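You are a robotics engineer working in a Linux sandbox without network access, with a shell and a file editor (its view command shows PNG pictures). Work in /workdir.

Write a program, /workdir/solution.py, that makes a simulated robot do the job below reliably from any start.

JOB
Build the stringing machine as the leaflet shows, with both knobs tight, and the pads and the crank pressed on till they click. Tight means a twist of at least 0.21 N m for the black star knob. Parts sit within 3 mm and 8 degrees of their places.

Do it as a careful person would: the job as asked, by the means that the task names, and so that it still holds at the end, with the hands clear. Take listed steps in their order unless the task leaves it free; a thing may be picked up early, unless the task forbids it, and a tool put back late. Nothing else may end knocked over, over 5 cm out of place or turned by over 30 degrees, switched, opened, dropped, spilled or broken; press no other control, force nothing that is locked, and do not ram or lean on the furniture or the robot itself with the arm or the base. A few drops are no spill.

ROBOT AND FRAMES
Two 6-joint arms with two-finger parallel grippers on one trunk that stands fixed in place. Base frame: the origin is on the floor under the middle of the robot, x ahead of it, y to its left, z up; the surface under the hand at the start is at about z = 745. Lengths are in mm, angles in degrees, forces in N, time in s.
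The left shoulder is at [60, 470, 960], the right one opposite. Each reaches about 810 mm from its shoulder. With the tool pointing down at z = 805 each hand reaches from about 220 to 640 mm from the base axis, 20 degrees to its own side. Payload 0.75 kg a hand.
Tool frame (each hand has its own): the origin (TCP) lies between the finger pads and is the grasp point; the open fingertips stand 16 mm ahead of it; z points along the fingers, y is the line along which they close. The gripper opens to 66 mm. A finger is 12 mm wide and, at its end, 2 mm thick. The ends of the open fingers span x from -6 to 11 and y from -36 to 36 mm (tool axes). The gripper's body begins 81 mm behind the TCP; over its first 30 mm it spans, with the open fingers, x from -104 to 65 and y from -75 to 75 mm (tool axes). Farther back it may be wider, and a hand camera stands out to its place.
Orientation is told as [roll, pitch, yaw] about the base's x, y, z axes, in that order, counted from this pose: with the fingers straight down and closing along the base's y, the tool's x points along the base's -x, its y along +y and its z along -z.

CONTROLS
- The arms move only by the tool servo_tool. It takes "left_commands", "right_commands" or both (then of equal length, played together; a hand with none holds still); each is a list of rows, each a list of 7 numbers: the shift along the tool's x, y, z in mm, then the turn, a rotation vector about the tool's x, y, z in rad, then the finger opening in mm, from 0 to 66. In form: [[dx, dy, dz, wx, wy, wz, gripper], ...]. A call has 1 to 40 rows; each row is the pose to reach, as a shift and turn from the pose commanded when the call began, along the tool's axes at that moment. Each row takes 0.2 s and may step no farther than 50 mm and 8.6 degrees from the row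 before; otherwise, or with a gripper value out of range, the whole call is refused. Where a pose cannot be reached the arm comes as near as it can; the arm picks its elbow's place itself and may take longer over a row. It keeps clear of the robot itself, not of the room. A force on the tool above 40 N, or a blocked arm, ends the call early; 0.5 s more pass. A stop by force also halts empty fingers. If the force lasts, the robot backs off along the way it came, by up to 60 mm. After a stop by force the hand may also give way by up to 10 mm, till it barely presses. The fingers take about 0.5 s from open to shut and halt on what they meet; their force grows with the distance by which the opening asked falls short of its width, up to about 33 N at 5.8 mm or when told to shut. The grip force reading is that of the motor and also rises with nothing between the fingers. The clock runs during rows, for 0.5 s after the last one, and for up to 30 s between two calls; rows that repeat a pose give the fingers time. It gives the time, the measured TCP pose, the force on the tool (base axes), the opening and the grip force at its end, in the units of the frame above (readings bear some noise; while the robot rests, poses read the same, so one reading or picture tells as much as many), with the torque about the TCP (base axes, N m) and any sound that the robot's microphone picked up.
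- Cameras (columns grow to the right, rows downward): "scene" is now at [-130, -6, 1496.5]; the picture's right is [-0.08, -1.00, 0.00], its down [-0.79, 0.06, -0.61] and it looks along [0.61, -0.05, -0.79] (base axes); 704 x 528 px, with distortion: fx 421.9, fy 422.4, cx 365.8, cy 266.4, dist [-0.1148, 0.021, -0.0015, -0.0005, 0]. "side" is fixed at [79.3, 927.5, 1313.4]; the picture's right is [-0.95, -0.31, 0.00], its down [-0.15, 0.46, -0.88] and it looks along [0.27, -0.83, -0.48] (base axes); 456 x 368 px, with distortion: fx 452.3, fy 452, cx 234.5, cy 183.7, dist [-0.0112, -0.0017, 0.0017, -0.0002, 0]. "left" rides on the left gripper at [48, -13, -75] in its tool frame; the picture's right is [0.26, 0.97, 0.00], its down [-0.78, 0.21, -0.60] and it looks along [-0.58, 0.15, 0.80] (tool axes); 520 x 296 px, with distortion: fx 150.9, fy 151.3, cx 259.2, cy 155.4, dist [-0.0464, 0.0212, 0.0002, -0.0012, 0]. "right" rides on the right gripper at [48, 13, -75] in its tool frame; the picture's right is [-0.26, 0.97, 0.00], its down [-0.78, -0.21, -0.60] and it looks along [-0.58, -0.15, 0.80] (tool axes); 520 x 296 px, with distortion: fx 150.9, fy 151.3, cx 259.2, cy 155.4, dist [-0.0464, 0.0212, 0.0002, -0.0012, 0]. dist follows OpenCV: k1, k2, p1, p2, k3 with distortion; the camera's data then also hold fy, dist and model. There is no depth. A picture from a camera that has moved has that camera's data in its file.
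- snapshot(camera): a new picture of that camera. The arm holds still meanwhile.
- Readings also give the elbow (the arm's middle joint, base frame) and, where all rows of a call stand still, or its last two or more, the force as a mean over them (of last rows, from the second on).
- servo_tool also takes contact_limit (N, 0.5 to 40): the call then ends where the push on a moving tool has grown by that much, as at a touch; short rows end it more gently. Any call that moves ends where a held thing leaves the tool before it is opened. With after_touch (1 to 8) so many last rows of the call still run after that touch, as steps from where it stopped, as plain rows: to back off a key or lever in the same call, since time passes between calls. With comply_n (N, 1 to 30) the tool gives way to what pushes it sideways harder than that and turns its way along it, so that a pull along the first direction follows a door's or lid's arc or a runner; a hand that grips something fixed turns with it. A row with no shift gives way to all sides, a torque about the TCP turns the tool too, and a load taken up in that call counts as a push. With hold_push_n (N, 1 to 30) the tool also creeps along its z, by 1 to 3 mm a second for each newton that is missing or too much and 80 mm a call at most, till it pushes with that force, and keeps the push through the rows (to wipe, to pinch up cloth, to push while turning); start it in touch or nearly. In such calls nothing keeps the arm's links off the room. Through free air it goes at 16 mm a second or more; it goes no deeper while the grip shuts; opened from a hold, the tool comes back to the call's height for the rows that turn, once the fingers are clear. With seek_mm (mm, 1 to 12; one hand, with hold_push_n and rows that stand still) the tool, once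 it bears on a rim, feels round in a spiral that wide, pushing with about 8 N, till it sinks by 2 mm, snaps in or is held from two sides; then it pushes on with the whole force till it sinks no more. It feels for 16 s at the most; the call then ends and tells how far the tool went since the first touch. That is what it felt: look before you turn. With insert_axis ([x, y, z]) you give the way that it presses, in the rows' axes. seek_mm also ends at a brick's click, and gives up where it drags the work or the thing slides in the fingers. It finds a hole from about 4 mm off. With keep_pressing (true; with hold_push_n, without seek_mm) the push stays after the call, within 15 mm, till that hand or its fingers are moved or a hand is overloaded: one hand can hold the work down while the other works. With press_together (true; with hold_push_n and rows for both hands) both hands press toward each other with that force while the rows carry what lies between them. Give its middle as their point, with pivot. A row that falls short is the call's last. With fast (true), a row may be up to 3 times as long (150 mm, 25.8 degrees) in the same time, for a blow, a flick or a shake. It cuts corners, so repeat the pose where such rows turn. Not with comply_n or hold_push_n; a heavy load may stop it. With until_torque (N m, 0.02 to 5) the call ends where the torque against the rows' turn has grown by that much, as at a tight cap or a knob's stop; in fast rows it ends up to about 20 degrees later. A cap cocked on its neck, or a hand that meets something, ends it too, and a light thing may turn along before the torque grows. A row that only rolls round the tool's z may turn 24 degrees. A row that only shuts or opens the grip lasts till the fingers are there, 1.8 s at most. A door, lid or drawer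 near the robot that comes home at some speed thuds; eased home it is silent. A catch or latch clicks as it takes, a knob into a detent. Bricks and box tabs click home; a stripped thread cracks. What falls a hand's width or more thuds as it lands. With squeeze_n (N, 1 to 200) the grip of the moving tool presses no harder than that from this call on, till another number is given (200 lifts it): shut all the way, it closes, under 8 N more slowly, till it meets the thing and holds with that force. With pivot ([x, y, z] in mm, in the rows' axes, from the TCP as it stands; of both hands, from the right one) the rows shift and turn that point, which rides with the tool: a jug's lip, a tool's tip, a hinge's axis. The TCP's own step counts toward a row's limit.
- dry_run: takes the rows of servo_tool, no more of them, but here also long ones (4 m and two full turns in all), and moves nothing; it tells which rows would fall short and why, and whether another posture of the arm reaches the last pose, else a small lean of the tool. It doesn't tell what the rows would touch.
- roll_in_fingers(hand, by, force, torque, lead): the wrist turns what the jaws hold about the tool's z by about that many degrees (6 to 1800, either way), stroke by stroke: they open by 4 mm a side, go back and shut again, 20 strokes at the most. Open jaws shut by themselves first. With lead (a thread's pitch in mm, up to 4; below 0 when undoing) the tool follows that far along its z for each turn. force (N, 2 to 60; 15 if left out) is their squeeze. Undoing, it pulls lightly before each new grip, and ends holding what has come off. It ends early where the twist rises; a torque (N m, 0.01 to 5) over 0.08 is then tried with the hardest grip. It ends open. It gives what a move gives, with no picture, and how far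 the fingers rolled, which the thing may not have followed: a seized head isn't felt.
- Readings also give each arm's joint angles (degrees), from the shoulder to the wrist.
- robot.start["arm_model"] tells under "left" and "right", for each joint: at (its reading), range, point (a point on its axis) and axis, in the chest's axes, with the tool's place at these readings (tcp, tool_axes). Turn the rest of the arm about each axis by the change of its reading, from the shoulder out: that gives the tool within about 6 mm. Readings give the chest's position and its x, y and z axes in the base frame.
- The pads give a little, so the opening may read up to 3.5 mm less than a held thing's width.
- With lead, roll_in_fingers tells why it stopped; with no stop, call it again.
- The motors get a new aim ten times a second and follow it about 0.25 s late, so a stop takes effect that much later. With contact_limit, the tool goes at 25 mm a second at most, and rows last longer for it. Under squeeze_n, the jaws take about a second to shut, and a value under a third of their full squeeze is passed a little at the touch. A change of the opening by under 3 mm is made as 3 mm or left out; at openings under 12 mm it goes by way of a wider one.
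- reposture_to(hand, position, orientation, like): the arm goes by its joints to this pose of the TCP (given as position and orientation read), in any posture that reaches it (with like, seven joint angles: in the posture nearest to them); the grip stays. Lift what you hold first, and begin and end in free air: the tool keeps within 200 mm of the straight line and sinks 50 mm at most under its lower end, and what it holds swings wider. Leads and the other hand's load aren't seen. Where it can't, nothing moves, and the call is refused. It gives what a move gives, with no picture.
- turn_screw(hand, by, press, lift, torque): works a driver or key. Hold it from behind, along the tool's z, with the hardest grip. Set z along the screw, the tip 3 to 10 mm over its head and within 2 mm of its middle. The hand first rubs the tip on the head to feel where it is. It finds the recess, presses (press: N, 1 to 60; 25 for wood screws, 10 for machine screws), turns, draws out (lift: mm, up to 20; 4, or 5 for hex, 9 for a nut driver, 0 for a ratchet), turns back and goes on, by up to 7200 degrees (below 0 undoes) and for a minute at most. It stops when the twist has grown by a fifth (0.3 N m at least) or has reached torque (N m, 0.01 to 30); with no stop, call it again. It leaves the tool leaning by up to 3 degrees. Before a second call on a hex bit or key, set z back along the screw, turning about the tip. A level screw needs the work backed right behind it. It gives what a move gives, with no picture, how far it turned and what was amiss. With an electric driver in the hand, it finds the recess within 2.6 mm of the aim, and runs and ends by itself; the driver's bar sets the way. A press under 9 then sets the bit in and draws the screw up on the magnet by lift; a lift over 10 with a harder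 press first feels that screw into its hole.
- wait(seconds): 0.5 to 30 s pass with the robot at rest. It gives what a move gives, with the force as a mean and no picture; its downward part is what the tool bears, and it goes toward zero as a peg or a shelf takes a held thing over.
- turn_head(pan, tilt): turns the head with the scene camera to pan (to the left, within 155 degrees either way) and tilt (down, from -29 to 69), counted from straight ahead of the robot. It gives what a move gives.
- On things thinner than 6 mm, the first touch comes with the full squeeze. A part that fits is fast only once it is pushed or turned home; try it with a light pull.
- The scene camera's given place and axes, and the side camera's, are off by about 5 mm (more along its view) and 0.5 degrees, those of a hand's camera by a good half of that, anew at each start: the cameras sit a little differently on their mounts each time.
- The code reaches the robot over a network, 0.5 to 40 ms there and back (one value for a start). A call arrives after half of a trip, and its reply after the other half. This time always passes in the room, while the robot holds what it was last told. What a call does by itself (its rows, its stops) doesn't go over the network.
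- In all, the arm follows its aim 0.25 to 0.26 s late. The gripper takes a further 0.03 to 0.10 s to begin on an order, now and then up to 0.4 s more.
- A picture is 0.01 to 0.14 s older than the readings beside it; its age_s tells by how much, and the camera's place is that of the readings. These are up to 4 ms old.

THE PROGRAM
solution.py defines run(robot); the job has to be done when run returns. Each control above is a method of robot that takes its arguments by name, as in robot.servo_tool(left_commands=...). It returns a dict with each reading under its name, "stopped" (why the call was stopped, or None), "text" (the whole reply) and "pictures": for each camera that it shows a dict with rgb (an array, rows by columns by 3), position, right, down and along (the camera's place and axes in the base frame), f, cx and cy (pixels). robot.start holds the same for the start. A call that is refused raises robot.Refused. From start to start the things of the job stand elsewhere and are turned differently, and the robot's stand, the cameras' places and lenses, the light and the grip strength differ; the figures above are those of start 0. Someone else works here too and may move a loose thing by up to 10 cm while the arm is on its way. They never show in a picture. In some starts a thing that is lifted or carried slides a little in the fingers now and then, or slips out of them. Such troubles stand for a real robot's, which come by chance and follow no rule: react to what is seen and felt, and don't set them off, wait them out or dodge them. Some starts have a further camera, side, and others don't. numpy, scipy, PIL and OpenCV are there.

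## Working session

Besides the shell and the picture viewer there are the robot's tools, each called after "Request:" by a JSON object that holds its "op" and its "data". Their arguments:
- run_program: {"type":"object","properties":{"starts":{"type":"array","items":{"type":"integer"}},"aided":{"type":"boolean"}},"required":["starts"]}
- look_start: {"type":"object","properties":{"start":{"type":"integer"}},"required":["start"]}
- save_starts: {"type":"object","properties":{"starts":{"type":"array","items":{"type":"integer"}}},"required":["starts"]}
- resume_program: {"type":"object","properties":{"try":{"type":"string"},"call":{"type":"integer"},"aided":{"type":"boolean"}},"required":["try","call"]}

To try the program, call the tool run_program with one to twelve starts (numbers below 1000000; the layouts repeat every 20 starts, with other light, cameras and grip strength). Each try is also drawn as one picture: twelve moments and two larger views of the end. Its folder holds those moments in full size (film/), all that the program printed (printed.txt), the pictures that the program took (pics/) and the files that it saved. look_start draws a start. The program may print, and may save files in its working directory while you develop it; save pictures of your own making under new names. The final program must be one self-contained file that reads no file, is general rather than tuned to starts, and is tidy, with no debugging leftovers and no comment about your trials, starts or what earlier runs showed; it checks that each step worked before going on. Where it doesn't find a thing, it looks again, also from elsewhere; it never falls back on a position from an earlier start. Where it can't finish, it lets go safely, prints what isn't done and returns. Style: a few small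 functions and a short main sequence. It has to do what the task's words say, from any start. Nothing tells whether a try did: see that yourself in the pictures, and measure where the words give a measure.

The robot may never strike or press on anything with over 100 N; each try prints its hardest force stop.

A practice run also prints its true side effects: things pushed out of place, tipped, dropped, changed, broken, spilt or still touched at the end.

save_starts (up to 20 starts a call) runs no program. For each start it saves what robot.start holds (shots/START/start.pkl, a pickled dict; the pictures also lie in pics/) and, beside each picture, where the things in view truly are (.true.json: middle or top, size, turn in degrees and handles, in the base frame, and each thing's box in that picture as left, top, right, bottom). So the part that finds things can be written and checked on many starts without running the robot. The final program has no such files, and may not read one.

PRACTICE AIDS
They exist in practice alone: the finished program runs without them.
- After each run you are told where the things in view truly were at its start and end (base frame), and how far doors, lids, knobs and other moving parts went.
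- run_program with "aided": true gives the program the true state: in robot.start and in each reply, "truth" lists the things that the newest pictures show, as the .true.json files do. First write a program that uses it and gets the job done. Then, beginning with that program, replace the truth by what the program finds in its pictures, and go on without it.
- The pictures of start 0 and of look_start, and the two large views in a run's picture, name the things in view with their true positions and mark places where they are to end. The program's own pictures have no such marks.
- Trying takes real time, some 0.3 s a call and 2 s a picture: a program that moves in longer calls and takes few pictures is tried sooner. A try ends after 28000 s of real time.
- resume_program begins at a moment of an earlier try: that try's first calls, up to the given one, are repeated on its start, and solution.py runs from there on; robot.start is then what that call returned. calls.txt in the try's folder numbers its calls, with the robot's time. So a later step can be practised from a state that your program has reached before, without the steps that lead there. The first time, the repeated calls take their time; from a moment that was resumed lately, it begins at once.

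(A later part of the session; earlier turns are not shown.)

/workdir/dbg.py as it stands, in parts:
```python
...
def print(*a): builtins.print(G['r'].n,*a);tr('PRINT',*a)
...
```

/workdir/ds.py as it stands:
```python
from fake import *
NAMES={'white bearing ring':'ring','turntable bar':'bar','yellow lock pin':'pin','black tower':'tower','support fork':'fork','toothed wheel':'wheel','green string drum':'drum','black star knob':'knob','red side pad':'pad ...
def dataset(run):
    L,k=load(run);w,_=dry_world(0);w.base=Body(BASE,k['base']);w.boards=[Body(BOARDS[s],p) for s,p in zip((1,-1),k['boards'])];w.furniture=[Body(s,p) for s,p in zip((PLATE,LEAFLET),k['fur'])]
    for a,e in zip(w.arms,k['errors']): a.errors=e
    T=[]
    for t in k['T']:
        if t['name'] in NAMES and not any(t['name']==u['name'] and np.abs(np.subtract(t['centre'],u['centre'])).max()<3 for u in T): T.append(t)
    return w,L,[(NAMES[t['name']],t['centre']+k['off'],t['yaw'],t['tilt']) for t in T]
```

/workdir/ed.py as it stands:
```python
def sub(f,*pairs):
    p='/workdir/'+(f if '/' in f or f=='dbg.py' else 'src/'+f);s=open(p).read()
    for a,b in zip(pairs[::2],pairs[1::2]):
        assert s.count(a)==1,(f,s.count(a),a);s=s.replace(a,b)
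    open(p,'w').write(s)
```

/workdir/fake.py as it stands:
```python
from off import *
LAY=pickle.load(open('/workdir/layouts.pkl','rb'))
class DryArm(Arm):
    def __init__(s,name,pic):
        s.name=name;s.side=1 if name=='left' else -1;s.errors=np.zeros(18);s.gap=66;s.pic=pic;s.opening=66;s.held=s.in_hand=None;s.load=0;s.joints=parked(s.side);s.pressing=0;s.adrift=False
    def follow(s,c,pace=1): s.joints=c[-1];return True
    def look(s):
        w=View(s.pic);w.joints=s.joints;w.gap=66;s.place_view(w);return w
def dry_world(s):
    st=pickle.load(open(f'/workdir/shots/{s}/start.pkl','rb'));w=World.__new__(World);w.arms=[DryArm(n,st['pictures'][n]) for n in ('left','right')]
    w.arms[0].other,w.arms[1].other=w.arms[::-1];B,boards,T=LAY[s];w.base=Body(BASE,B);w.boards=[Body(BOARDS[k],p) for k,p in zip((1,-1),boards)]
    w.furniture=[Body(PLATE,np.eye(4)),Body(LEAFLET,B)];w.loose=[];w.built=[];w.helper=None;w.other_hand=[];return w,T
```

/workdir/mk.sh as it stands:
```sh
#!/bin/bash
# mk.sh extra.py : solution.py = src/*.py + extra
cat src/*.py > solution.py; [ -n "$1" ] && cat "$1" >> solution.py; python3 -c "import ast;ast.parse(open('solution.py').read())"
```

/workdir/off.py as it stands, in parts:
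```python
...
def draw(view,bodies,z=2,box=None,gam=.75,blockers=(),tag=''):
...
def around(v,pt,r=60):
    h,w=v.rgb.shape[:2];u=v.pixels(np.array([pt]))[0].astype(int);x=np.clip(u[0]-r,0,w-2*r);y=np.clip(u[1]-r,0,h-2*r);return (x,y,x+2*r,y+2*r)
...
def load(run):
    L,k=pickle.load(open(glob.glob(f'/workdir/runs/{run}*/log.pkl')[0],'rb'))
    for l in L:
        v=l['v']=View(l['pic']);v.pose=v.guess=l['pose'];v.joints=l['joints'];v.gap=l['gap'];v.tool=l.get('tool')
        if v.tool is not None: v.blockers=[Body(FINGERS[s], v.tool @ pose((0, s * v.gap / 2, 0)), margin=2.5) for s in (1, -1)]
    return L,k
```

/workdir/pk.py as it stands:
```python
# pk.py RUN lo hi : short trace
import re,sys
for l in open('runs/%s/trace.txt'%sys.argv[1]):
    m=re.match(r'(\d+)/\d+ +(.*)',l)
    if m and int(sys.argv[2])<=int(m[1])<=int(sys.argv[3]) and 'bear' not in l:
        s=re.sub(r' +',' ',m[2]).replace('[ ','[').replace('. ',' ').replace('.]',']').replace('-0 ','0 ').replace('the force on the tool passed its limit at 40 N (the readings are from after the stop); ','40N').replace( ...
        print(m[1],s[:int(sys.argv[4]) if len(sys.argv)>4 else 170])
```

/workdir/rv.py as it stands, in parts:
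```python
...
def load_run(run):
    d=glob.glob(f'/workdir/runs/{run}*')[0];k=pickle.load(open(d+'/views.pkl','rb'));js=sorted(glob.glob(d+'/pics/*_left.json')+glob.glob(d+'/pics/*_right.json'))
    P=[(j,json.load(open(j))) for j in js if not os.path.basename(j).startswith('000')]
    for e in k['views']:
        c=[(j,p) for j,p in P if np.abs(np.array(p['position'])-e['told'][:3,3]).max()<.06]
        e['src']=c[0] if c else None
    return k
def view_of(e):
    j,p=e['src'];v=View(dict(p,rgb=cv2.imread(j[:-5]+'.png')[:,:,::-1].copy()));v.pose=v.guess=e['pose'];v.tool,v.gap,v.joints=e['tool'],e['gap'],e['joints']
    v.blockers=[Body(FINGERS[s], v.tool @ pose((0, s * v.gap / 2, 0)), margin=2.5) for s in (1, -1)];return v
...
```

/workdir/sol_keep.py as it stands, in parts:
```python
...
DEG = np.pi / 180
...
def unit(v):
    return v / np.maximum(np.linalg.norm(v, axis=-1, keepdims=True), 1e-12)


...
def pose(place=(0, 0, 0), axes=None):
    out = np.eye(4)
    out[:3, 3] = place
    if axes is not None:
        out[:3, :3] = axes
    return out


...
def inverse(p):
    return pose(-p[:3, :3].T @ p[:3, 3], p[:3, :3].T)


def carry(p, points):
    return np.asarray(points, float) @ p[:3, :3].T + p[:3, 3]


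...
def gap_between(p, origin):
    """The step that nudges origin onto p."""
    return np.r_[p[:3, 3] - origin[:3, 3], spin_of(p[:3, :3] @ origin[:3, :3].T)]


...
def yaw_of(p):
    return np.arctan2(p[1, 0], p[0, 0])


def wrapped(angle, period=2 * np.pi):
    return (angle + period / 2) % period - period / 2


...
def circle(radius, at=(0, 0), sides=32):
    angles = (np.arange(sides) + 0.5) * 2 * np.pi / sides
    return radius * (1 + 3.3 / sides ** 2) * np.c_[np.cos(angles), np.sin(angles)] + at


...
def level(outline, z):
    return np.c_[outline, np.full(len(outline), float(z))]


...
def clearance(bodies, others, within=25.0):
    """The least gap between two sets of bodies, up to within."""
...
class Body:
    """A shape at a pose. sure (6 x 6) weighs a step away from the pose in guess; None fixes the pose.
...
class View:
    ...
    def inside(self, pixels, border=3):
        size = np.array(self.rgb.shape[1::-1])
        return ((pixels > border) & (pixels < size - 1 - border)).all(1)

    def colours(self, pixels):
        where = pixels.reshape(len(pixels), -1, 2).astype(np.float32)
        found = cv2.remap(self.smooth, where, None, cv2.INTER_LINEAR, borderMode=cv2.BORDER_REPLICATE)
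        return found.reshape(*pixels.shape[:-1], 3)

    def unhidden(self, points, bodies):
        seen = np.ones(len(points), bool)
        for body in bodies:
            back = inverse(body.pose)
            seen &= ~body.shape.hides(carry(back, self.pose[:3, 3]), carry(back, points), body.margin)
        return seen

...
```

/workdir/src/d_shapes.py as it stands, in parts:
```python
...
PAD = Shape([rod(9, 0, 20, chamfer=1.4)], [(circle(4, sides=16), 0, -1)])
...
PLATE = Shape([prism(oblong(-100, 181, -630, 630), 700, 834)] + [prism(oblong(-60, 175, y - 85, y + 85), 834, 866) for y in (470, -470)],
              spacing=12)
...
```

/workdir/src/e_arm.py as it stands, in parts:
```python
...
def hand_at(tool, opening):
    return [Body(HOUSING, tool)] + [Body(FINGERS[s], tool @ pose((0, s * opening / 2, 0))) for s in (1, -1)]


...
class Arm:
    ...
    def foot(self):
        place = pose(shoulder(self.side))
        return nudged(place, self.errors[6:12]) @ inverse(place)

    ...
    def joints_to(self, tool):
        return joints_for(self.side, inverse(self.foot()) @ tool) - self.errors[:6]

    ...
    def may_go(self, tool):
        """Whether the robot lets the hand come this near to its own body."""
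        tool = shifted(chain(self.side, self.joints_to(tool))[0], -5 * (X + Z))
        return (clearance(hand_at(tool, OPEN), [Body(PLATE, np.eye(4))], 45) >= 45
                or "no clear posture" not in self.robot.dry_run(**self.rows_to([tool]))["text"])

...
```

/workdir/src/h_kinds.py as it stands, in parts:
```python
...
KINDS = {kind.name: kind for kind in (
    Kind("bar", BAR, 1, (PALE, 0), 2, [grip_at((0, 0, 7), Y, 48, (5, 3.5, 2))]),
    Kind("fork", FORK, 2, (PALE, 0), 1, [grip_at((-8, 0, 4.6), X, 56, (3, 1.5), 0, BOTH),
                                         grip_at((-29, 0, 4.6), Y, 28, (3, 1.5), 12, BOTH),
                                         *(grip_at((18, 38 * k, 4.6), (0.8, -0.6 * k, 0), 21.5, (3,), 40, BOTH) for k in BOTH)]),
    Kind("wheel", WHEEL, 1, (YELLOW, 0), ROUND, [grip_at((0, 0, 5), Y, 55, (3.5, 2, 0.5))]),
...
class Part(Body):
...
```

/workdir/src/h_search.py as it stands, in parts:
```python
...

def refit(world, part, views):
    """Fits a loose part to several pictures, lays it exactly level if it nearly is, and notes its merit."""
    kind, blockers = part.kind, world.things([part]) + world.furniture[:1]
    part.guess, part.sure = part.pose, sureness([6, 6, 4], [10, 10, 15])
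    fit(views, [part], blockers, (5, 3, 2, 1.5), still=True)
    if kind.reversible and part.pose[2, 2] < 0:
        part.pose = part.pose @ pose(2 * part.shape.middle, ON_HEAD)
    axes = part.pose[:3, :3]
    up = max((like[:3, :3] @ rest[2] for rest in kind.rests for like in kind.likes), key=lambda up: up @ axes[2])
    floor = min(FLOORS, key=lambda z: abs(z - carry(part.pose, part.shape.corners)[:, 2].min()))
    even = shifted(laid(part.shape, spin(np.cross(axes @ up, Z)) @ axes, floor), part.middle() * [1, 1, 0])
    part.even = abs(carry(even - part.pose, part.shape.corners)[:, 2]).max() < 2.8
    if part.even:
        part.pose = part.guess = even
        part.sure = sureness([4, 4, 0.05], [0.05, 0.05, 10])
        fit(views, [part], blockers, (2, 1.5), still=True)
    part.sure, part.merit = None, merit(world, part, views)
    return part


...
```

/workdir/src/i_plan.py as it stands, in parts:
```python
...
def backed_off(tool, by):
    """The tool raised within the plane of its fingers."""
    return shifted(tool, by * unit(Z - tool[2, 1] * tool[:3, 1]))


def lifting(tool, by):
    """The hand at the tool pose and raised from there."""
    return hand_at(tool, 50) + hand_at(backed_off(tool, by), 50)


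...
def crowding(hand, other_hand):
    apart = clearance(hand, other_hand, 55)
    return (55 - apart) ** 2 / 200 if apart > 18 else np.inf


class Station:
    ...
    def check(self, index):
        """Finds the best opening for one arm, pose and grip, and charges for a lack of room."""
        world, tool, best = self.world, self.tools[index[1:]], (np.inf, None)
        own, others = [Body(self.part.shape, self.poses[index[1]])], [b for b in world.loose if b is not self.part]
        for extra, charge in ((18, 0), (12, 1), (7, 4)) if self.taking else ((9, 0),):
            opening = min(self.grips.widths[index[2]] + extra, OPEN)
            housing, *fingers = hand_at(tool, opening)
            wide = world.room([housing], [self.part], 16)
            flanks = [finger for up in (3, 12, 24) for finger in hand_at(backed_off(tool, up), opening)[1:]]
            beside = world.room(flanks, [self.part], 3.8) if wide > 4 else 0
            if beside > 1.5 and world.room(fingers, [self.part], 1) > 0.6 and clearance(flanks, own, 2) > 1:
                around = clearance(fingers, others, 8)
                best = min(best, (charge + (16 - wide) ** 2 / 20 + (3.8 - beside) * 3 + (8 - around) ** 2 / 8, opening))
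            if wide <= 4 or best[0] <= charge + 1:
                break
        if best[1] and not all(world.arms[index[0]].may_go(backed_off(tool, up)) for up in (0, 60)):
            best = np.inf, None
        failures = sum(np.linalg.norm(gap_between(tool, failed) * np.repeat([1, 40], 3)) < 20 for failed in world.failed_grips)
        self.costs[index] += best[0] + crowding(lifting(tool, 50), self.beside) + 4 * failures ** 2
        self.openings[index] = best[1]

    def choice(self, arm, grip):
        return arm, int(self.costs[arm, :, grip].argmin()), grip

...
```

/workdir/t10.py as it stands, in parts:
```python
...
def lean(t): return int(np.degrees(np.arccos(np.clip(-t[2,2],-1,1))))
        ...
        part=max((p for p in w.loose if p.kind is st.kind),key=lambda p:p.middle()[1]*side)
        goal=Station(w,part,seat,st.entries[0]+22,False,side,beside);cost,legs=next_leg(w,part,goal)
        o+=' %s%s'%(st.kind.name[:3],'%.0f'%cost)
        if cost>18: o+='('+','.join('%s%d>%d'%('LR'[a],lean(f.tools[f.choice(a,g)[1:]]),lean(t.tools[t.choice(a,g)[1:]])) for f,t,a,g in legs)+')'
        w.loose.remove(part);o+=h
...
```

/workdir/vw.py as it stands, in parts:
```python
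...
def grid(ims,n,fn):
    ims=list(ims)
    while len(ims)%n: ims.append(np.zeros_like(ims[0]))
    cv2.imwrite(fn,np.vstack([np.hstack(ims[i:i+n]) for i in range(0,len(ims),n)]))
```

```bash
cd /workdir && python - <<'E'
from ed import sub
sub('./fake.py',"    def look(s):","    def may_go(s,tool): return clearance(hand_at(tool,40),[Body(PLATE,np.eye(4))],20)>11\n    def look(s):","w.other_hand=[];","w.other_hand=[];w.failed_grips=[];")
sub('./t10.py',"False,side,beside);","False,side,beside,swings=range(-30,31,10) if st.kind.name=='bar' else (0,));",
"        if cost>18: o+=","        if st.kind.name=='bar': o+=str([(round(wrapped(yaw_of(inverse(seat)@t.poses[t.choice(a,g)[1]]),np.pi)/DEG),round(w.arms[a].joints_to(t.tools[t.choice(a,g)[1:]])[2]/DEG),round(w.arms[a].joints_to(f.tools[f.choice(a,g)[1:]])[2]/DEG),lean(t.tools[t.choice(a,g)[1:]]),float(part.kind.grips.costs[g])) for f,t,a,g in legs])\n        if cost>18: o+=")
E
(python t10.py 0 1 2 3 4 5 6 7 8 9 > a.txt &  python t10.py 10 11 12 13 14 15 16 17 18 19 > b.txt; wait); cat a.txt b.txt
```

```text
0 14s  rin1 bar15[(0, 59, 63, 0, 0.0)] pin2 tow2 tow1 for1 for1 kno26(L10>10,L39>50)[180,7] kno1[180,7] pad2 pad4 pad1 pad3 whe0 dru0 cra1
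1 8s  rin3 bar13[(30, 62, 87, 19, 1.4)] pin6 tow2 tow1 for2 for3 kno0[180,0] kno1[120,7] pad11 pad4 pad2 pad2 whe0 dru0 cra1
2 7s  rin3 bar13[(20, 72, 79, 30, 1.4)] pin6 tow1 tow1 for2 for2 kno0[180,0] kno1[120,7] pad11 pad4 pad2 pad1 whe0 dru0 cra25(R39>50,R0>0)
3 11s  rin1 bar5[(0, 77, 96, 20, 1.4)] pin2 tow0h49 tow5 for1h52 for15 kno0[180,0] kno3[60,24] pad3 pad11 pad1 pad1 whe1 dru1 cra31(R39>50,R0>0)
4 7s  rin12 bar22[(-30, 55, 106, 29, 1.4)](R30>29) pin30(L50>39,R40>49) tow9 tow1h54 for34(L30>29,L29>29) for16NOH kno5[60,32] kno1NOH[120,15] pad0NOH pad6NOH pad20(L50>49) pad5 whe1 dru1 cra27(R39>50,R10>9)
5 12s  rin7 bar5[(0, 72, 108, 10, 0.0)] pin14 tow2 tow1 for1 for0 kno1[180,0] kno1[180,7] pad2 pad1 pad4 pad3 whe0 dru0 cra25(R39>50,R0>0)
6 8s  rin3 bar15[(30, 60, 101, 19, 1.4)] pin7 tow1 tow1 for1 for1 kno0[180,0] kno1[120,7] pad11 pad5 pad11 pad2 whe0 dru0 cra42(R9>10,R39>50,R0>0)
7 10s  rin2 bar8[(0, 68, 85, 19, 1.4)] pin3 tow0h37 tow2 for1h37 for2 kno1h36[180,0] kno1[120,15] padinf() pad19(R10>10,R39>50) pad1 pad1 whe0 dru0 cra25(R39>50,R0>0)
8 11s  rin2 bar6[(0, 70, 83, 10, 0.7)] pin2 tow1 tow1 for6 for1 kno4[180,7] kno2[180,7] padinf() pad4 pad1 pad2 whe0 dru0 cra25(R39>50,R0>0)
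9 10s  rin2 bar9[(0, 64, 84, 19, 1.4)] pin8 tow1h37 tow2 for1 for3 kno0h36[180,0] kno1[120,15] pad2 pad6 pad1h36 pad2h36 whe0 dru0 cra1
10 9s  rin4 bar20[(0, 44, 113, 0, 0.7)](R0>0) pin8 tow1 tow1 for2 for1 kno1[180,7] kno1[180,7] pad3 pad2 pad2 pad13 whe0 dru0 cra25(R39>50,R0>0)
11 10s  rin3 bar13[(30, 75, 92, 29, 1.4)] pin5 tow0h49 tow6 for14h49 for5 kno1h37[180,0] kno3[60,32] pad2 pad21(R30>59) pad2 pad0 whe2 dru1 cra3
12 10s  rin6 bar13[(-20, 73, 122, 29, 1.4)] pin10 tow1 tow1 for9 for1 kno1[180,7] kno0[180,0] pad2 pad3 pad4 pad2 whe0 dru0 cra25(R39>50,R0>0)
13 11s  rin3 barinf[]() pin8 tow6 tow1 for1 for1 kno1[180,7] kno0[180,0] pad3 pad39(R18>5,R39>50) pad2 pad2 whe0 dru0 cra1
14 10s  rin12 bar9[(0, 66, 106, 20, 1.4)] pin21(L50>49) tow3 tow1h43 for3 for2h36 kno1[120,15] kno0h36[180,0] pad2h36 pad1h36 pad7 pad2 whe0 dru0 cra42(R0>0,R39>50,R0>0)
15 12s  rin0 bar4[(0, 78, 93, 20, 1.4)] pin2 tow0h43 tow4 for6h52 for4 kno0[180,0] kno2[60,24] pad19(R10>10,R39>50) pad20(R0>0,R39>50) pad19(L10>10,L39>49) pad1 whe1 dru1 cra26(R39>50,R10>9)
16 10s  rin3 bar24[(0, 39, 97, 0, 0.7)](R0>0) pin8 tow1 tow1 for1 for1 kno1[180,7] kno1[180,7] pad23(R0>0,R39>49) pad12 pad2 pad1 whe0 dru0 cra25(R39>50,R0>0)
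17 8s  rin4 bar14[(20, 71, 75, 29, 1.4)] pin7 tow0 tow1 for4 for2 kno0[180,0] kno1[120,7] pad10 pad20(R10>10,R39>49) pad2 pad10 whe0 dru0 cra1
18 10s  rin3 bar12[(20, 73, 85, 29, 1.4)] pin6 tow0 tow1 for8 for2 kno0[180,0] kno1[120,7] pad3 pad5 pad2 pad2 whe0 dru0 cra1
19 12s  rin3 bar19[(0, 45, 112, 0, 0.7)](R0>0) pin8 tow1 tow1 for1 for0 kno1[180,7] kno1[180,7] pad3 pad1 pad20(L10>10,L39>49) pad2 whe0 dru0 cra29(R39>50,R0>0)
```

```bash
cd /workdir && python - <<'E'
from ed import sub
sub('i_plan.py','''        if best[1] and not all(world.arms[index[0]].may_go(backed_off(tool, up)) for up in (0, 60)):
            best = np.inf, None
        failures = sum(np.linalg.norm(gap_between(tool, failed) * np.repeat([1, 40], 3)) < 20 for failed in world.failed_grips)
        self.costs[index] += best[0] + crowding(lifting(tool, 50), self.beside) + 4 * failures ** 2
''','''        barred = best[1] is not None and not all(world.arms[index[0]].may_go(backed_off(tool, up)) for up in (0, 60))
        failures = sum(np.linalg.norm(gap_between(tool, failed) * np.repeat([1, 40], 3)) < 20 for failed in world.failed_grips)
        self.costs[index] += best[0] + crowding(lifting(tool, 50), self.beside) + 60 * barred + 4 * failures ** 2
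''')
sub('e_arm.py','-5 * (X + Z))','-2 * (X + Z))')
E
(python t10.py 7 13 > a.txt &  python t10.py 8 > b.txt; wait); cat a.txt b.txt; python - <<'E'
import pickle
L=pickle.load(open('/workdir/layouts.pkl','rb'))
for s in range(20): print(s,[(t['name'].split()[-1],[int(c) for c in t['centre']],t['tilt']) for t in L[s][2] if t['centre'][0]<265 and 'bar' not in t['name']])
E
```

```text
7 11s  rin2 bar8[(0, 68, 85, 19, 1.4)] pin3 tow0h37 tow2 for1h37 for2 kno1h36[180,0] kno1[120,15] pad99(R0>0,R39>49) pad19(R10>10,R39>50) pad1 pad1 whe0 dru0 cra25(R39>50,R0>0)
13 11s  rin3 bar82[(0, 57, 97, 10, 1.4)](R10>10) pin8 tow6 tow1 for1 for1 kno1[180,7] kno0[180,0] pad3 pad39(R18>5,R39>50) pad2 pad2 whe0 dru0 cra1
8 11s  rin2 bar6[(0, 70, 83, 10, 0.7)] pin2 tow1 tow1 for6 for1 kno4[180,7] kno2[180,7] pad87(R30>29,R39>50) pad4 pad1 pad2 whe0 dru0 cra25(R39>50,R0>0)
0 [('knob', [230, 297, 759], 90), ('pad', [264, -373, 764], 0)]
1 []
2 []
3 []
4 []
5 [('knob', [254, 135, 765], 0), ('pad', [238, -577, 764], 0), ('pad', [240, -508, 764], 0)]
6 [('pad', [252, -470, 754], 90)]
7 [('pad', [253, -330, 754], 90), ('pad', [249, -307, 754], 90)]
8 [('ring', [240, 342, 760], 0), ('knob', [224, 427, 756], 0), ('pad', [229, -280, 764], 0), ('pad', [206, -429, 754], 90)]
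9 []
10 [('pin', [241, 287, 775], 0), ('knob', [257, 340, 765], 0), ('pad', [236, -385, 764], 0), ('pad', [257, -544, 764], 0)]
11 []
12 []
13 [('tower', [207, 206, 772], 14), ('pad', [260, 255, 764], 0), ('pad', [230, -561, 755], 0)]
14 []
15 []
16 [('pin', [238, 234, 775], 0), ('tower', [247, 289, 776], 0), ('pad', [261, -564, 754], 90)]
17 [('pad', [261, -340, 754], 90)]
18 []
19 [('pin', [257, 353, 775], 0), ('pad', [219, 308, 754], 90), ('pad', [259, -429, 764], 0)]
```

```bash
cd /workdir && grep -n "=====" runs/036_start59/trace.txt | tr '\n' ' ' ; echo; grep -n "t17[0-9]" runs/036_start59/trace.txt | head -3 | cut -c1-200; cat rv.py
```

```text
2:63/179 ===== ring 7:87/276 ===== bar 12:110/334 ===== pin 18:142/431 ===== tower 24:175/505 ===== tower 30:205/583 ===== fork 36:236/655 ===== fork 44:274/742 ===== knob 62:431/1190 ===== knob 76:563/1591 ===== pad 87:609/1713 ===== pad 98:655/1829 ===== pad 137:930/2481 ===== pad 149:992/2619 ===== wheel 154:1015/2676 ===== drum 159:1038/2725 ===== crank 175:1123/2923 ===== pin 
106:709/2011   feel moved [-0.   0.2 -0.4]/0 T[ 1.2  4.1 -1.7] y-39 t173 bar -1.3 lean 49 set [0.1 1. ] end [ 1.6 -0.3] lv 13 1.3
107:716/2022   peck moved [ 0.1  0.3 -0.4]/0 T[ 0.8  4.2 -0.8] y-40 t173 bar -1.8 lean 49 set [0.1 0.4] end [ 2.3 -0.9] lv 13 1.2
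108:724/2035   peck moved [ 0.1  0.2 -0.4]/0 T[0.5 3.7 0.1] y-40 t173 bar -2.0 lean 49 set [ 0.2 -0.4] end [ 2.3 -1.5] lv 14 -0.4
from off import *
import json,sys
def load_run(run):
    d=glob.glob(f'/workdir/runs/{run}*')[0];k=pickle.load(open(d+'/views.pkl','rb'));js=sorted(glob.glob(d+'/pics/*_left.json')+glob.glob(d+'/pics/*_right.json'))
    P=[(j,json.load(open(j))) for j in js if not os.path.basename(j).startswith('000')]
    for e in k['views']:
        c=[(j,p) for j,p in P if np.abs(np.array(p['position'])-e['told'][:3,3]).max()<.06]
        e['src']=c[0] if c else None
    return k
def view_of(e):
    j,p=e['src'];v=View(dict(p,rgb=cv2.imread(j[:-5]+'.png')[:,:,::-1].copy()));v.pose=v.guess=e['pose'];v.tool,v.gap,v.joints=e['tool'],e['gap'],e['joints']
    v.blockers=[Body(FINGERS[s], v.tool @ pose((0, s * v.gap / 2, 0)), margin=2.5) for s in (1, -1)];return v
def bodies_of(k,e):
    B=[Body(BASE,k['base'])]+[Body(KINDS[p[0]].shape,p[1]) for p in e['loose']+e['built']];h=e['held'][e['hand']=='right']
    if h: B.append(Body(KINDS[h[0]].shape,e['pose']@inverse(nudged(camera_mount(1 if e['hand']=='left' else -1),k['errors'][e['hand']=='right'][12:]))@h[1]))
    return B
def world_of(k,e):
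    from fake import dry_world
    w,_=dry_world(0);w.base=Body(BASE,k['base']);w.boards=[Body(BOARDS[s],p) for s,p in zip((1,-1),k['boards'])];w.furniture=[Body(s,p) for s,p in zip((PLATE,LEAFLET),k['fur'])]
    for a,x in zip(w.arms,k['errors']): a.errors=x
    for n,p,m,ev,i in e['loose']: q=Part(KINDS[n],p);q.merit,q.even,q.inspected=m,ev,i;w.loose.append(q)
    w.built=[Part(KINDS[n],p) for n,p in e['built']];return w
if __name__=='__main__':
    k=load_run(sys.argv[1]);lo,hi=int(sys.argv[2]),int(sys.argv[3]);z=float(sys.argv[4]) if len(sys.argv)>4 else 1
    E=[e for e in k['views'] if lo<=e['n']<=hi and e['src']];box=(130,20,390,280) if z>1 else None
    grid([draw(view_of(e),bodies_of(k,e) if len(sys.argv)<6 else [],int(z),box,tag='%d %s'%(e['n'],e['hand'])) for e in E],min(len(E),3),'v/rv.png')
```

```bash
cd /workdir && python pk.py 036_start59 655 709 200; sed -n 1p runs/036_start59/trace.txt | grep -o "('pad[^)]*)"; python pk.py 036_start59 840 930 200 | tail -14
```

```text
655 gauge pad 0.5 [0.4 0.2 0 0 0 0.2] m 0.61 T[2.6 2.4 1.1] y167 t0
655 ===== pad
661 gauge fork 0.6 [0.4 0.2 0 0 0 -0.2] m 0.67 T[0.9 2.6 0.3] y-92 t0
668 inspect pad 0.62 True [219.4 321.1 754.1] [-1 0 -0] T[1.2 1.6 -0.1] y89 t90
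675 take pad left True merit 0.72 lean 9 open 36 gap 16.7 [221.3 321 754.1]
683 put [0.2 0.3 0.3]/0 T[0.8 1.7 -0.2] y-60 t90 bar -0.1 [384 322.2 762.9] [0.9 0.5 0 ]
690 inspect pad 0.67 False [394.3 321.5 762.2] [-0.9 -0.5 0.1] T[1.3 3.2 0.8] y-60 t90
703 take pad left True merit 0.64 lean 33 open 36 gap 16.9 [395.4 321.6 762.1]
709 feel [0 0.2 -0.4]/0 T[1.2 4.1 -1.7] y-39 t173 bar -1.3 lean 49 set [0.1 1 ] end [1.6 -0.3] lv 13 1.3
('pad', 257, -416, 764, 0.68)
('pad', 293, -554, 755, 0.68)
('pad', 310, 260, 764, 0.67)
('pad', 220, 321, 754, 0.67)
840 peck [0.1 0.2 -0.4]/0 T[0.3 3.7 -0.3] y-39 t178 bar -2.3 lean 49 set [-0.3 0.2] end [1.7 -1.9] lv 14 -0.9
841 PRINT trying again: the pad doesn't go on
854 put [-0.1 0.3 1.1]/0 T[-0.2 1 1.2] y69 t83 bar -0.1 [359.1 357.3 762.9] [0.9 -0.5 0 ]
858 gauge fork 0.7 [-0.1 0.2 0 0 0 0.1] m 0.62 T[0.7 1.3 0.3] y-92 t0
866 inspect pad 0.68 True [368.1 350.4 762.9] [-0.9 0.5 0 ] T[-0.5 1.4 0.1] y61 t90
883 take pad left True merit 0.72 lean 33 open 36 gap 16.7 [368 349.5 762.9]
891 feel [-0.2 -0.2 1.1]/0 T[2.3 2 -0.2] y-132 t1 bar -1.6 lean 60 set [0.2 -0.4] end [1 -2.3] lv 13 1.2
905 peck [-0.1 -0.2 1.1]/0 T[1.2 2.3 1.3] y-133 t0 bar -1.4 lean 60 set [-0.4 -0.1] end [1.7 0.2] lv 13 -2.1
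913 peck [-0.3 -0.2 1 ]/0 T[1.7 2.3 0.3] y-132 t1 bar -1.5 lean 60 set [0 0.4] end [0.8 0.6] lv 14 -10.0
914 lower True [1.2 0.4 2.5 -0.4 -0.2 0.5] F[-1.7 1.8 5 ]
919 > heard: snap
920 press True F[4.2 -1.2 3.5]
930 gauge pad 1.4 [0.8 0.5 0 0 0 0.1] m 0.67 T[1.6 3.8 1.1] y-132 t0
930 ===== pad
```

```bash
cd /workdir && cat > t22.py <<'E'
from rv import *
ims=[]
for run,lo,hi,spot in [(sys.argv[1],int(a),int(b),eval(c)) for a,b,c in zip(sys.argv[2::3],sys.argv[3::3],sys.argv[4::3])]:
    k=load_run(run)
    for e in k['views']:
        if lo<=e['n']<=hi and e['src']:
            v=view_of(e);ims.append(draw(v,[],5,around(v,spot,22),tag=str(e['n'])))
grid(ims,6,'v/rv.png')
E
python t22.py 036_start59 662 668 "(219,321,754)" 684 690 "(394,321,762)" 859 866 "(368,350,763)"
```

```text
(no output)
```

View /workdir/v/rv.png

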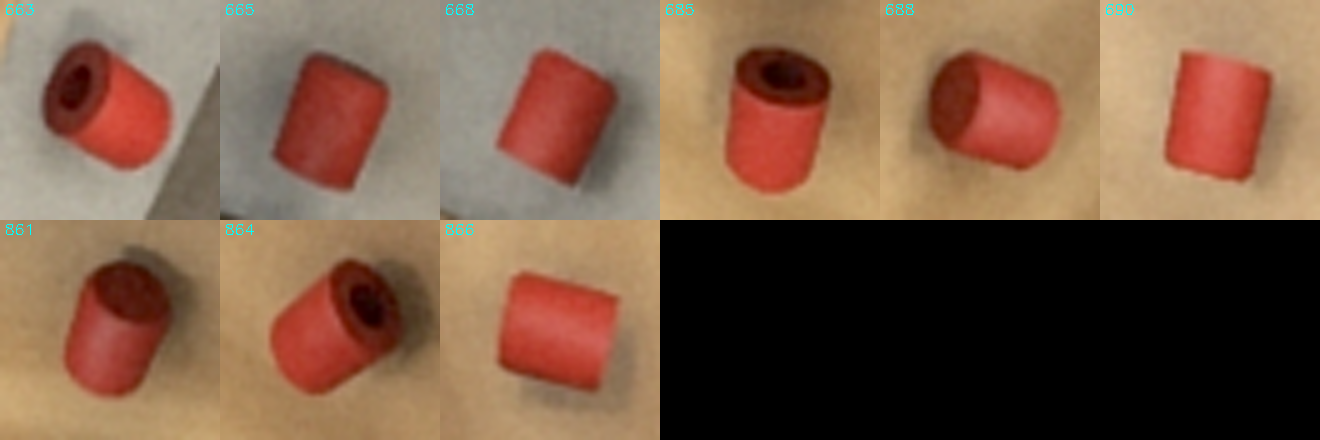

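```bash
cd /workdir && sed -n 1,75p src/b_view.py; grep -n "^def \|^class " src/a_geom.py src/b_view.py
```

```text
# ---------------------------------------------------------------- pictures and edge fitting


class Body:
    """A shape at a pose. sure (6 x 6) weighs a step away from the pose in guess; None fixes the pose.

    With a parent, guess is told in the parent's frame.
    """

    def __init__(self, shape, at, sure=None, margin=-0.25):
        self.shape, self.pose, self.guess, self.sure, self.margin = shape, at, at, sure, margin
        self.parent = None


def sureness(shift, turn):
    """The weights for spreads in mm and in degrees, each one value or three."""
    return np.diag(1 / np.r_[np.ones(3) * shift, np.ones(3) * turn * DEG] ** 2)


class View:
    """A picture with its lens and the camera's pose."""

    def __init__(self, picture):
        self.rgb = picture["rgb"]
        self.smooth = cv2.GaussianBlur(self.rgb.astype(np.float32), (0, 0), 0.7)
        self.focal = np.array([picture["f"], picture.get("fy", picture["f"])])
        self.centre = np.array([picture["cx"], picture["cy"]])
        self.dist = np.array(picture.get("dist", np.zeros(5)), float)
        axes = np.array([picture["right"], picture["down"], picture["along"]], float).T
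        self.told = pose(picture["position"], Rotation.from_matrix(axes).as_matrix())
        self.pose = self.guess = self.told
        self.sure, self.parent, self.paints, self.blockers = None, None, None, []

    def pixels(self, points):
        local = carry(inverse(self.pose), points)
        depth = np.maximum(local[:, 2], 1e-3)
        x, y = local[:, 0] / depth, local[:, 1] / depth
        k1, k2, p1, p2, k3 = self.dist
        r2 = x * x + y * y
        gain = 1 + r2 * (k1 + r2 * (k2 + r2 * k3))
        bent = np.c_[x * gain + 2 * p1 * x * y + p2 * (r2 + 2 * x * x),
                     y * gain + 2 * p2 * x * y + p1 * (r2 + 2 * y * y)]
        return np.clip(bent * self.focal + self.centre, -1e4, 1e4)

    def rays(self, pixels):
        lens = np.array([[self.focal[0], 0, self.centre[0]], [0, self.focal[1], self.centre[1]], [0, 0, 1]])
        straight = cv2.undistortPointsIter(np.asarray(pixels, float).reshape(-1, 1, 2), lens, self.dist,
                                           None, None, (3, 30, 1e-8)).reshape(-1, 2)
        return np.c_[straight, np.ones(len(straight))] @ self.pose[:3, :3].T

    def on_level(self, pixels, z):
        rays = self.rays(pixels)
        return self.pose[:3, 3] + rays * ((z - self.pose[2, 3]) / rays[:, 2])[:, None]

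    def inside(self, pixels, border=3):
        size = np.array(self.rgb.shape[1::-1])
        return ((pixels > border) & (pixels < size - 1 - border)).all(1)

    def colours(self, pixels):
        where = pixels.reshape(len(pixels), -1, 2).astype(np.float32)
        found = cv2.remap(self.smooth, where, None, cv2.INTER_LINEAR, borderMode=cv2.BORDER_REPLICATE)
        return found.reshape(*pixels.shape[:-1], 3)

    def unhidden(self, points, bodies):
        seen = np.ones(len(points), bool)
        for body in bodies:
            back = inverse(body.pose)
            seen &= ~body.shape.hides(carry(back, self.pose[:3, 3]), carry(back, points), body.margin)
        return seen

    def free_of(self, bodies):
        """A mask of the pixels that neither the fingers nor the bodies cover."""
        height, width = self.rgb.shape[:2]
src/a_geom.py:16:def unit(v):
src/a_geom.py:20:def spin(vector):
src/a_geom.py:24:def spin_of(matrix):
src/a_geom.py:28:def pose(place=(0, 0, 0), axes=None):
src/a_geom.py:36:def flat(x, y, z, yaw=0.0):
src/a_geom.py:40:def inverse(p):
src/a_geom.py:44:def carry(p, points):
src/a_geom.py:48:def nudged(p, step):
src/a_geom.py:53:def shifted(p, shift):
src/a_geom.py:57:def gap_between(p, origin):
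src/a_geom.py:62:def levered(lever):
src/a_geom.py:69:def yaw_of(p):
src/a_geom.py:73:def wrapped(angle, period=2 * np.pi):
src/a_geom.py:80:def circle(radius, at=(0, 0), sides=32):
src/a_geom.py:85:def oblong(x0, x1, y0, y1):
src/a_geom.py:89:def square(side, at=(0, 0)):
src/a_geom.py:93:def level(outline, z):
src/a_geom.py:97:def prism(outline, z0, z1):
src/a_geom.py:101:def rod(radius, z0, z1, at=(0, 0), chamfer=0.0):
src/a_geom.py:107:class Shape:
src/a_geom.py:179:def clearance(bodies, others, within=25.0):
src/b_view.py:6:class Body:
src/b_view.py:17:def sureness(shift, turn):
src/b_view.py:22:class View:
src/b_view.py:87:class Edges:
src/b_view.py:144:def equations(found, free, tolerance, arm):
src/b_view.py:173:def fit(views, bodies, blockers=(), reaches=(4, 2.5, 1.5), outline=False, arm=None, still=False):
src/b_view.py:193:def agreement(views, bodies, blockers=()):
```

```bash
cd /workdir && python - <<'E'
from ed import sub
sub('h_search.py','''def refit(world, part, views):''','''def bore_on_top(pad, views, blockers):
    """Above zero if the pictures show the dark bore in the pad's top end rather than in its foot."""
    votes = 0.0
    for view, (height, sign) in itertools.product(views, ((0, -1), (20, 1))):
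        points = carry(pad.pose, level(np.r_[circle(1.5, sides=8), circle(6.2, sides=8)], height))
        sight, pixels = view.pose[:3, 3] - points[0], view.pixels(points)
        if view.inside(pixels).all() and view.unhidden(points, blockers + view.blockers).all():
            middle, rim = np.median(view.colours(pixels)[:, 0].reshape(2, 8), axis=1)
            votes += sign * (0.78 - middle / (rim + 1)) * max(sign * pad.pose[:3, 2] @ unit(sight) - 0.3, 0) / (sight @ sight)
    return votes


def refit(world, part, views):''',
'''    if kind.reversible and part.pose[2, 2] < 0:
''','''    if (kind.reversible and part.pose[2, 2] < 0) or (kind.name == "pad" and bore_on_top(part, views, blockers) > 0):
''')
E
cat > t23.py <<'E'
from rv import *
import re
for run in sys.argv[1:]:
    k=None
    for l in open(glob.glob(f'runs/{run}*')[0]+'/trace.txt'):
        m=re.match(r'(\d+)/\d+ inspect pad',l)
        if not m: continue
        k=k or load_run(run);n=int(m[1]);E=[e for e in k['views'] if e['n']<=n and e['src']][-3:];V=[view_of(e) for e in E]
        nxt=[e for e in k['views'] if e['n']>n][0];c=np.array([float(x) for x in re.findall(r'-?\d+\.?\d*',l.split('[')[1])[:3]])
        P=min((p for p in nxt['loose'] if p[0]=='pad'),key=lambda p:np.linalg.norm(carry(p[1],PAD.middle)-c));p=Part(KINDS['pad'],P[1])
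        print(run,n,p.pose[:3,2].round(1),[round(bore_on_top(p,[v],[])*160**2,2) for v in V],l.split(']')[-1].strip())
E
python t23.py 036_start59 036_start52 036_start53 036_start54 036_start55
```

```text
036_start59 668 [-1.  0. -0.] [np.float64(-0.09), np.float64(0.0), np.float64(0.0)] y89 t90
036_start59 690 [-0.9 -0.5  0.1] [np.float64(0.15), np.float64(0.04), np.float64(0.0)] y-60 t90
036_start59 866 [-0.9  0.5 -0. ] [np.float64(-0.06), np.float64(-0.14), np.float64(0.0)] y61 t90
036_start53 1048 [0. 1. 0.] [np.float64(-0.0), np.float64(-0.13), np.float64(0.0)] y0 t90
036_start53 1071 [-0.5 -0.9 -0. ] [np.float64(-0.04), np.float64(-0.03), np.float64(0.0)] y151 t90
036_start55 704 [-1.   0.1 -0. ] [np.float64(-0.01), np.float64(-0.11), np.float64(0.0)] y84 t90
036_start55 724 [ 0. -1. -0.] [np.float64(-0.06), np.float64(-0.06), np.float64(0.0)] y-179 t90
036_start55 779 [-1. -0. -0.] [np.float64(-0.0), np.float64(-0.08), np.float64(0.0)] y-86 t90
036_start55 799 [ 0. -1. -0.] [np.float64(-0.05), np.float64(-0.06), np.float64(0.0)] y1 t90
036_start55 876 [-1. -0. -0.] [np.float64(-0.15), np.float64(-0.0), np.float64(0.0)] y94 t90
036_start55 897 [-0.5 -0.9 -0. ] [np.float64(-0.05), np.float64(-0.04), np.float64(0.0)] y150 t90
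```

```bash
cd /workdir && for s in 53 54 55; do echo == $s; awk '/===== pad/{p=1} /===== wheel/{p=0} p' runs/036_start$s/trace.txt | grep -E "peck|feel|gauge fork|=====" | sed -E 's/^[0-9]+\/[0-9]+ +//; s/ +/ /g; s/\[ /[/g; s/moved \[[^]]*\]//; s/ y-?[0-9]+ / /' | cut -c1-110; done
```

```text
== 53
===== pad
gauge fork 1.1 [0.4 0. 0. 0. -0. 0.3] m 0.59 T[-2. 2.4 0.2] t0
feel /0 T[-2. 3.7 2.6] t0 bar 0.2 lean 20 set [0.9 0.3] end [1. 1.] lv 7 2.3
peck /0 T[-1.4 3.2 5.1] t0 bar 0.1 lean 19 set [0.5 0.2] end [0.1 -0.4] lv 6 -1.2
peck /0 T[-3.2 3.1 4.5] t3 bar 0.1 lean 19 set [0.2 -0.1] end [0.8 1.2] lv 7 -3.0
peck /0 T[-2.2 2.1 3.7] t13 bar 0.0 lean 20 set [0.4 0.2] end [-0.5 3.4] lv 9 -5.3
===== pad
gauge fork 0.7 [0.1 -0. 0. -0. -0. 0.3] m 0.57 T[-1.6 2.2 0.2] t0
feel /0 T[-2.1 1.8 1.3] t1 bar -0.1 lean 50 set [-0.4 0.2] end [0.9 1.6] lv 13 -1.4
peck /0 T[-1.6 1.5 1.7] t1 bar 0.1 lean 50 set [-0.3 0. ] end [0.5 0.7] lv 11 -5.6
===== pad
gauge fork 1.0 [0.3 -0.1 0. -0. -0. 0.2] m 0.57 T[-4.2 2.3 0.2] t0
feel /1 T[-2.1 2.8 -1.1] t1 bar 1.0 lean 20 set [0.4 1. ] end [3.5 -0.8] lv 13 1.3
peck /0 T[-3.4 2.6 -0.7] t1 bar 0.3 lean 20 set [-0.4 0.1] end [1.3 0.5] lv 14 -9.2
===== pad
gauge fork 0.1 [0.2 0.2 0. 0. 0. 0.1] m 0.57 T[-3.2 2.6 0.2] t0
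feel /0 T[-3.5 1.7 0.8] t0 bar -0.1 lean 20 set [-0.1 0.3] end [0.6 -1.6] lv 13 -1.4
peck /0 T[-3.9 2.2 2.5] t1 bar -0.0 lean 20 set [0.7 0.2] end [0.1 0.1] lv 11 -2.1
peck /0 T[-3.6 1.9 1.9] t0 bar 0.1 lean 20 set [-0. -0.5] end [-0.1 -1.1] lv 11 -2.4
peck /0 T[-3.4 1.6 1.6] t1 bar 0.1 lean 20 set [0.5 -0.1] end [0.4 -0.2] lv 11 -1.5
peck /0 T[-3.5 1.4 2.2] t1 bar 0.1 lean 20 set [-0.1 -0.1] end [-0.4 -0.6] lv 11 -0.9
peck /0 T[-3.7 1.7 1.7] t1 bar 0.2 lean 20 set [0.7 0.1] end [-1.3 -0.4] lv 11 -3.0
peck /0 T[-3.3 1.3 2. ] t1 bar 0.2 lean 20 set [0.5 -0.3] end [0.1 -0.7] lv 11 -3.1
peck /0 T[-3.9 2.1 1.9] t1 bar 0.3 lean 20 set [0.6 0.1] end [1.6 -2.4] lv 11 -0.7
peck /0 T[-3.6 2.4 2.3] t1 bar 0.4 lean 20 set [0.3 -0.4] end [1.7 -3.3] lv 11 -0.8
peck /0 T[-3.3 1.5 1.7] t1 bar 0.6 lean 20 set [-0.6 -0.3] end [-1.2 0. ] lv 11 -6.5
== 54
===== pad
gauge fork 0.9 [0.3 0.2 0. -0. -0. -0.4] m 0.61 T[-5.2 3.6 0.2] t0
feel /0 T[-5.6 5.3 1.5] t1 bar -1.7 lean 9 set [1.5 0.1] end [1. -0.] lv 13 -2.3
peck /0 T[-5.2 4.3 2.1] t1 bar -1.9 lean 9 set [0.1 -0. ] end [-0.2 -0.5] lv 10 -2.9
peck /0 T[-5.9 4.7 2.9] t0 bar -1.9 lean 9 set [-0.2 -0.5] end [0.4 -0.5] lv 10 -2.4
peck /0 T[-5. 4.2 2.6] t0 bar -1.9 lean 9 set [0.5 0.2] end [0.1 0. ] lv 10 -3.7
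feel /0 T[-5.1 5. 2.5] t0 bar -1.9 lean 9 set [0.9 1.1] end [0.6 1.4] lv 13 -3.2
peck /0 T[-5.9 4.4 2.9] t0 bar -1.9 lean 10 set [0. 0.2] end [-0.4 0. ] lv 10 -2.8
peck /0 T[-5.7 4.9 3.2] t1 bar -1.9 lean 10 set [0.7 -0.3] end [-0.2 -1.3] lv 10 -3.0
peck /0 T[-5.5 4.4 2.3] t1 bar -1.9 lean 9 set [-0.5 0.3] end [0.5 0.2] lv 10 -6.8
===== pad
gauge fork 0.6 [0.2 0.3 0. 0. -0. -0.8] m 0.59 T[-4.7 3.6 0.2] t0
feel /0 T[-4.4 5. 0.2] t1 bar -2.1 lean 10 set [-0.8 -0.7] end [1.2 0.3] lv 13 -0.4
peck /0 T[-3.9 3.8 -0.2] t1 bar -2.0 lean 10 set [-0.5 -0.8] end [-0.3 -0.4] lv 13 -8.3
===== pad
gauge fork 0.4 [0.5 -0. 0. -0. -0. -0.7] m 0.63 T[-5.1 3.8 0.3] t0
feel /0 T[-4.3 4.2 -0.2] t0 bar -1.5 lean 39 set [-1.1 -0.3] end [-0.1 -0.8] lv 13 0.7
peck /0 T[-3.7 4.9 0.4] t1 bar -1.2 lean 39 set [0.1 -0.6] end [-0.4 -0.4] lv 13 -6.9
===== pad
gauge fork -0.8 [0.1 0.1 0. 0. -0. -0.8] m 0.55 T[-5.3 3.9 0.3] t0
feel /0 T[-4.3 2.3 -0.1] t0 bar -2.2 lean 10 set [-0.3 -0.2] end [-0.6 -0.8] lv 13 0.1
peck /0 T[-3.6 3. 0.5] t1 bar -2.2 lean 10 set [-0.6 -0.3] end [-1.1 -0.6] lv 13 -2.6
peck /0 T[-3.9 2.3 0.5] t1 bar -2.3 lean 10 set [-0. -0.] end [-1.5 -1.6] lv 13 -4.8
== 55
===== pad
gauge fork 0.5 [0.2 0. 0. -0. 0. 3.1] m 0.62 T[3.4 2.5 0.2] t0
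feel /0 T[2.8 0.7 1.5] t0 bar 0.3 lean 49 set [0.5 0. ] end [0.4 0.7] lv 13 -1.6
peck /0 T[3.5 0.9 1.6] t0 bar 0.3 lean 49 set [0. -0.6] end [-0.2 0.8] lv 11 -8.3
===== pad
gauge fork 1.3 [0.5 0.2 0. 0. -0. 2.9] m 0.65 T[3.9 1.8 0.2] t0
feel /0 T[4.1 1.9 1.3] t0 bar 0.2 lean 50 set [-0. -0.1] end [0.3 0.6] lv 13 -0.6
peck /0 T[4.1 2.1 1.3] t1 bar 0.3 lean 50 set [0.6 -0.4] end [3. 1.7] lv 12 -0.8
peck /0 T[3.8 2.1 0.9] t1 bar 0.9 lean 50 set [0.6 0.1] end [1.4 0.2] lv 12 -1.7
peck /0 T[4.9 2.6 1.2] t1 bar 1.0 lean 50 set [0.1 -0.4] end [0.1 0.6] lv 12 -4.9
===== pad
gauge fork 0.4 [-0.3 -0.1 0. 0. 0. 0. ] m 0.62 T[3.7 2.3 0.3] t0
feel /0 T[5.1 1.3 0.9] t2 bar 0.2 lean 49 set [0.2 0.4] end [1.4 -1.1] lv 13 -0.4
peck /0 T[4.7 1.7 1.5] t2 bar 0.2 lean 49 set [0. 0.6] end [1.1 0.5] lv 12 -2.6
peck /0 T[4.3 1.9 1.6] t2 bar -0.2 lean 49 set [-0.5 0. ] end [0.8 -0.5] lv 12 -2.3
peck /0 T[5. 1.4 0.7] t2 bar -0.2 lean 50 set [-0.2 -0.2] end [1.1 -0.2] lv 13 -0.7
peck /0 T[4.1 1.1 0.9] t2 bar -0.3 lean 50 set [0.4 -0.2] end [1.7 -0.6] lv 13 -0.6
peck /0 T[3.5 0.9 1.1] t2 bar -0.2 lean 49 set [-0.5 0.1] end [0.8 0.1] lv 13 -2.1
peck /0 T[4.2 1.9 1.3] t2 bar -0.3 lean 50 set [-0.6 0.5] end [1.8 0.5] lv 13 -1.9
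peck /0 T[4.6 0.9 0.9] t1 bar -0.3 lean 50 set [-0.3 -0.4] end [0.5 -0.7] lv 13 -1.1
peck /0 T[4.9 1.2 1.7] t2 bar -0.4 lean 49 set [0. -0.3] end [0.9 -0.5] lv 12 -1.8
peck /0 T[4.5 1.4 0.7] t2 bar -0.5 lean 49 set [0.2 0.1] end [0.8 0.2] lv 13 -1.7
peck /0 T[5. 1.6 1.3] t2 bar -0.6 lean 50 set [0.3 0.2] end [1.6 -0.3] lv 12 -0.5
peck /0 T[4.8 0.7 1.6] t2 bar -0.6 lean 49 set [0.5 -0.3] end [0.7 -1.2] lv 13 -0.9
peck /0 T[4.1 1.1 1.6] t2 bar -0.7 lean 49 set [-0.5 0.4] end [-0.2 -0.5] lv 12 -5.9
===== pad
gauge fork 0.8 [-0.3 0. 0. -0. 0. -0.1] m 0.60 T[3.3 1.4 0.3] t0
feel /0 T[4.7 0.4 -1.3] t0 bar -0.9 lean 0 set [-0.1 -0.8] end [0.1 -1.2] lv 13 0.8
peck /0 T[4.9 -0.4 -1.5] t2 bar -1.0 lean 0 set [-0.6 0.5] end [-1.3 0. ] lv 14 -2.4
peck /0 T[4.9 0.4 -0.5] t2 bar -1.2 lean 0 set [0.3 -0.2] end [1.5 -0.5] lv 14 -0.6
peck /0 T[4.3 -0.1 -0.9] t2 bar -1.1 lean 0 set [-0.1 0.6] end [0.6 0.9] lv 14 -2.0
peck /0 T[4.8 0.6 -1.4] t3 bar -1.3 lean 0 set [0.3 -0.4] end [1.5 -1. ] lv 14 -1.3
peck /3 T[4.6 1.2 -0.3] t3 bar -1.2 lean 3 set [0.1 0.1] end [-1.7 -1.6] lv 14 -6.8
```

```bash
cd /workdir && ./mk.sh dbg.py && python -c "import solution"
```

```text
(no output)
```

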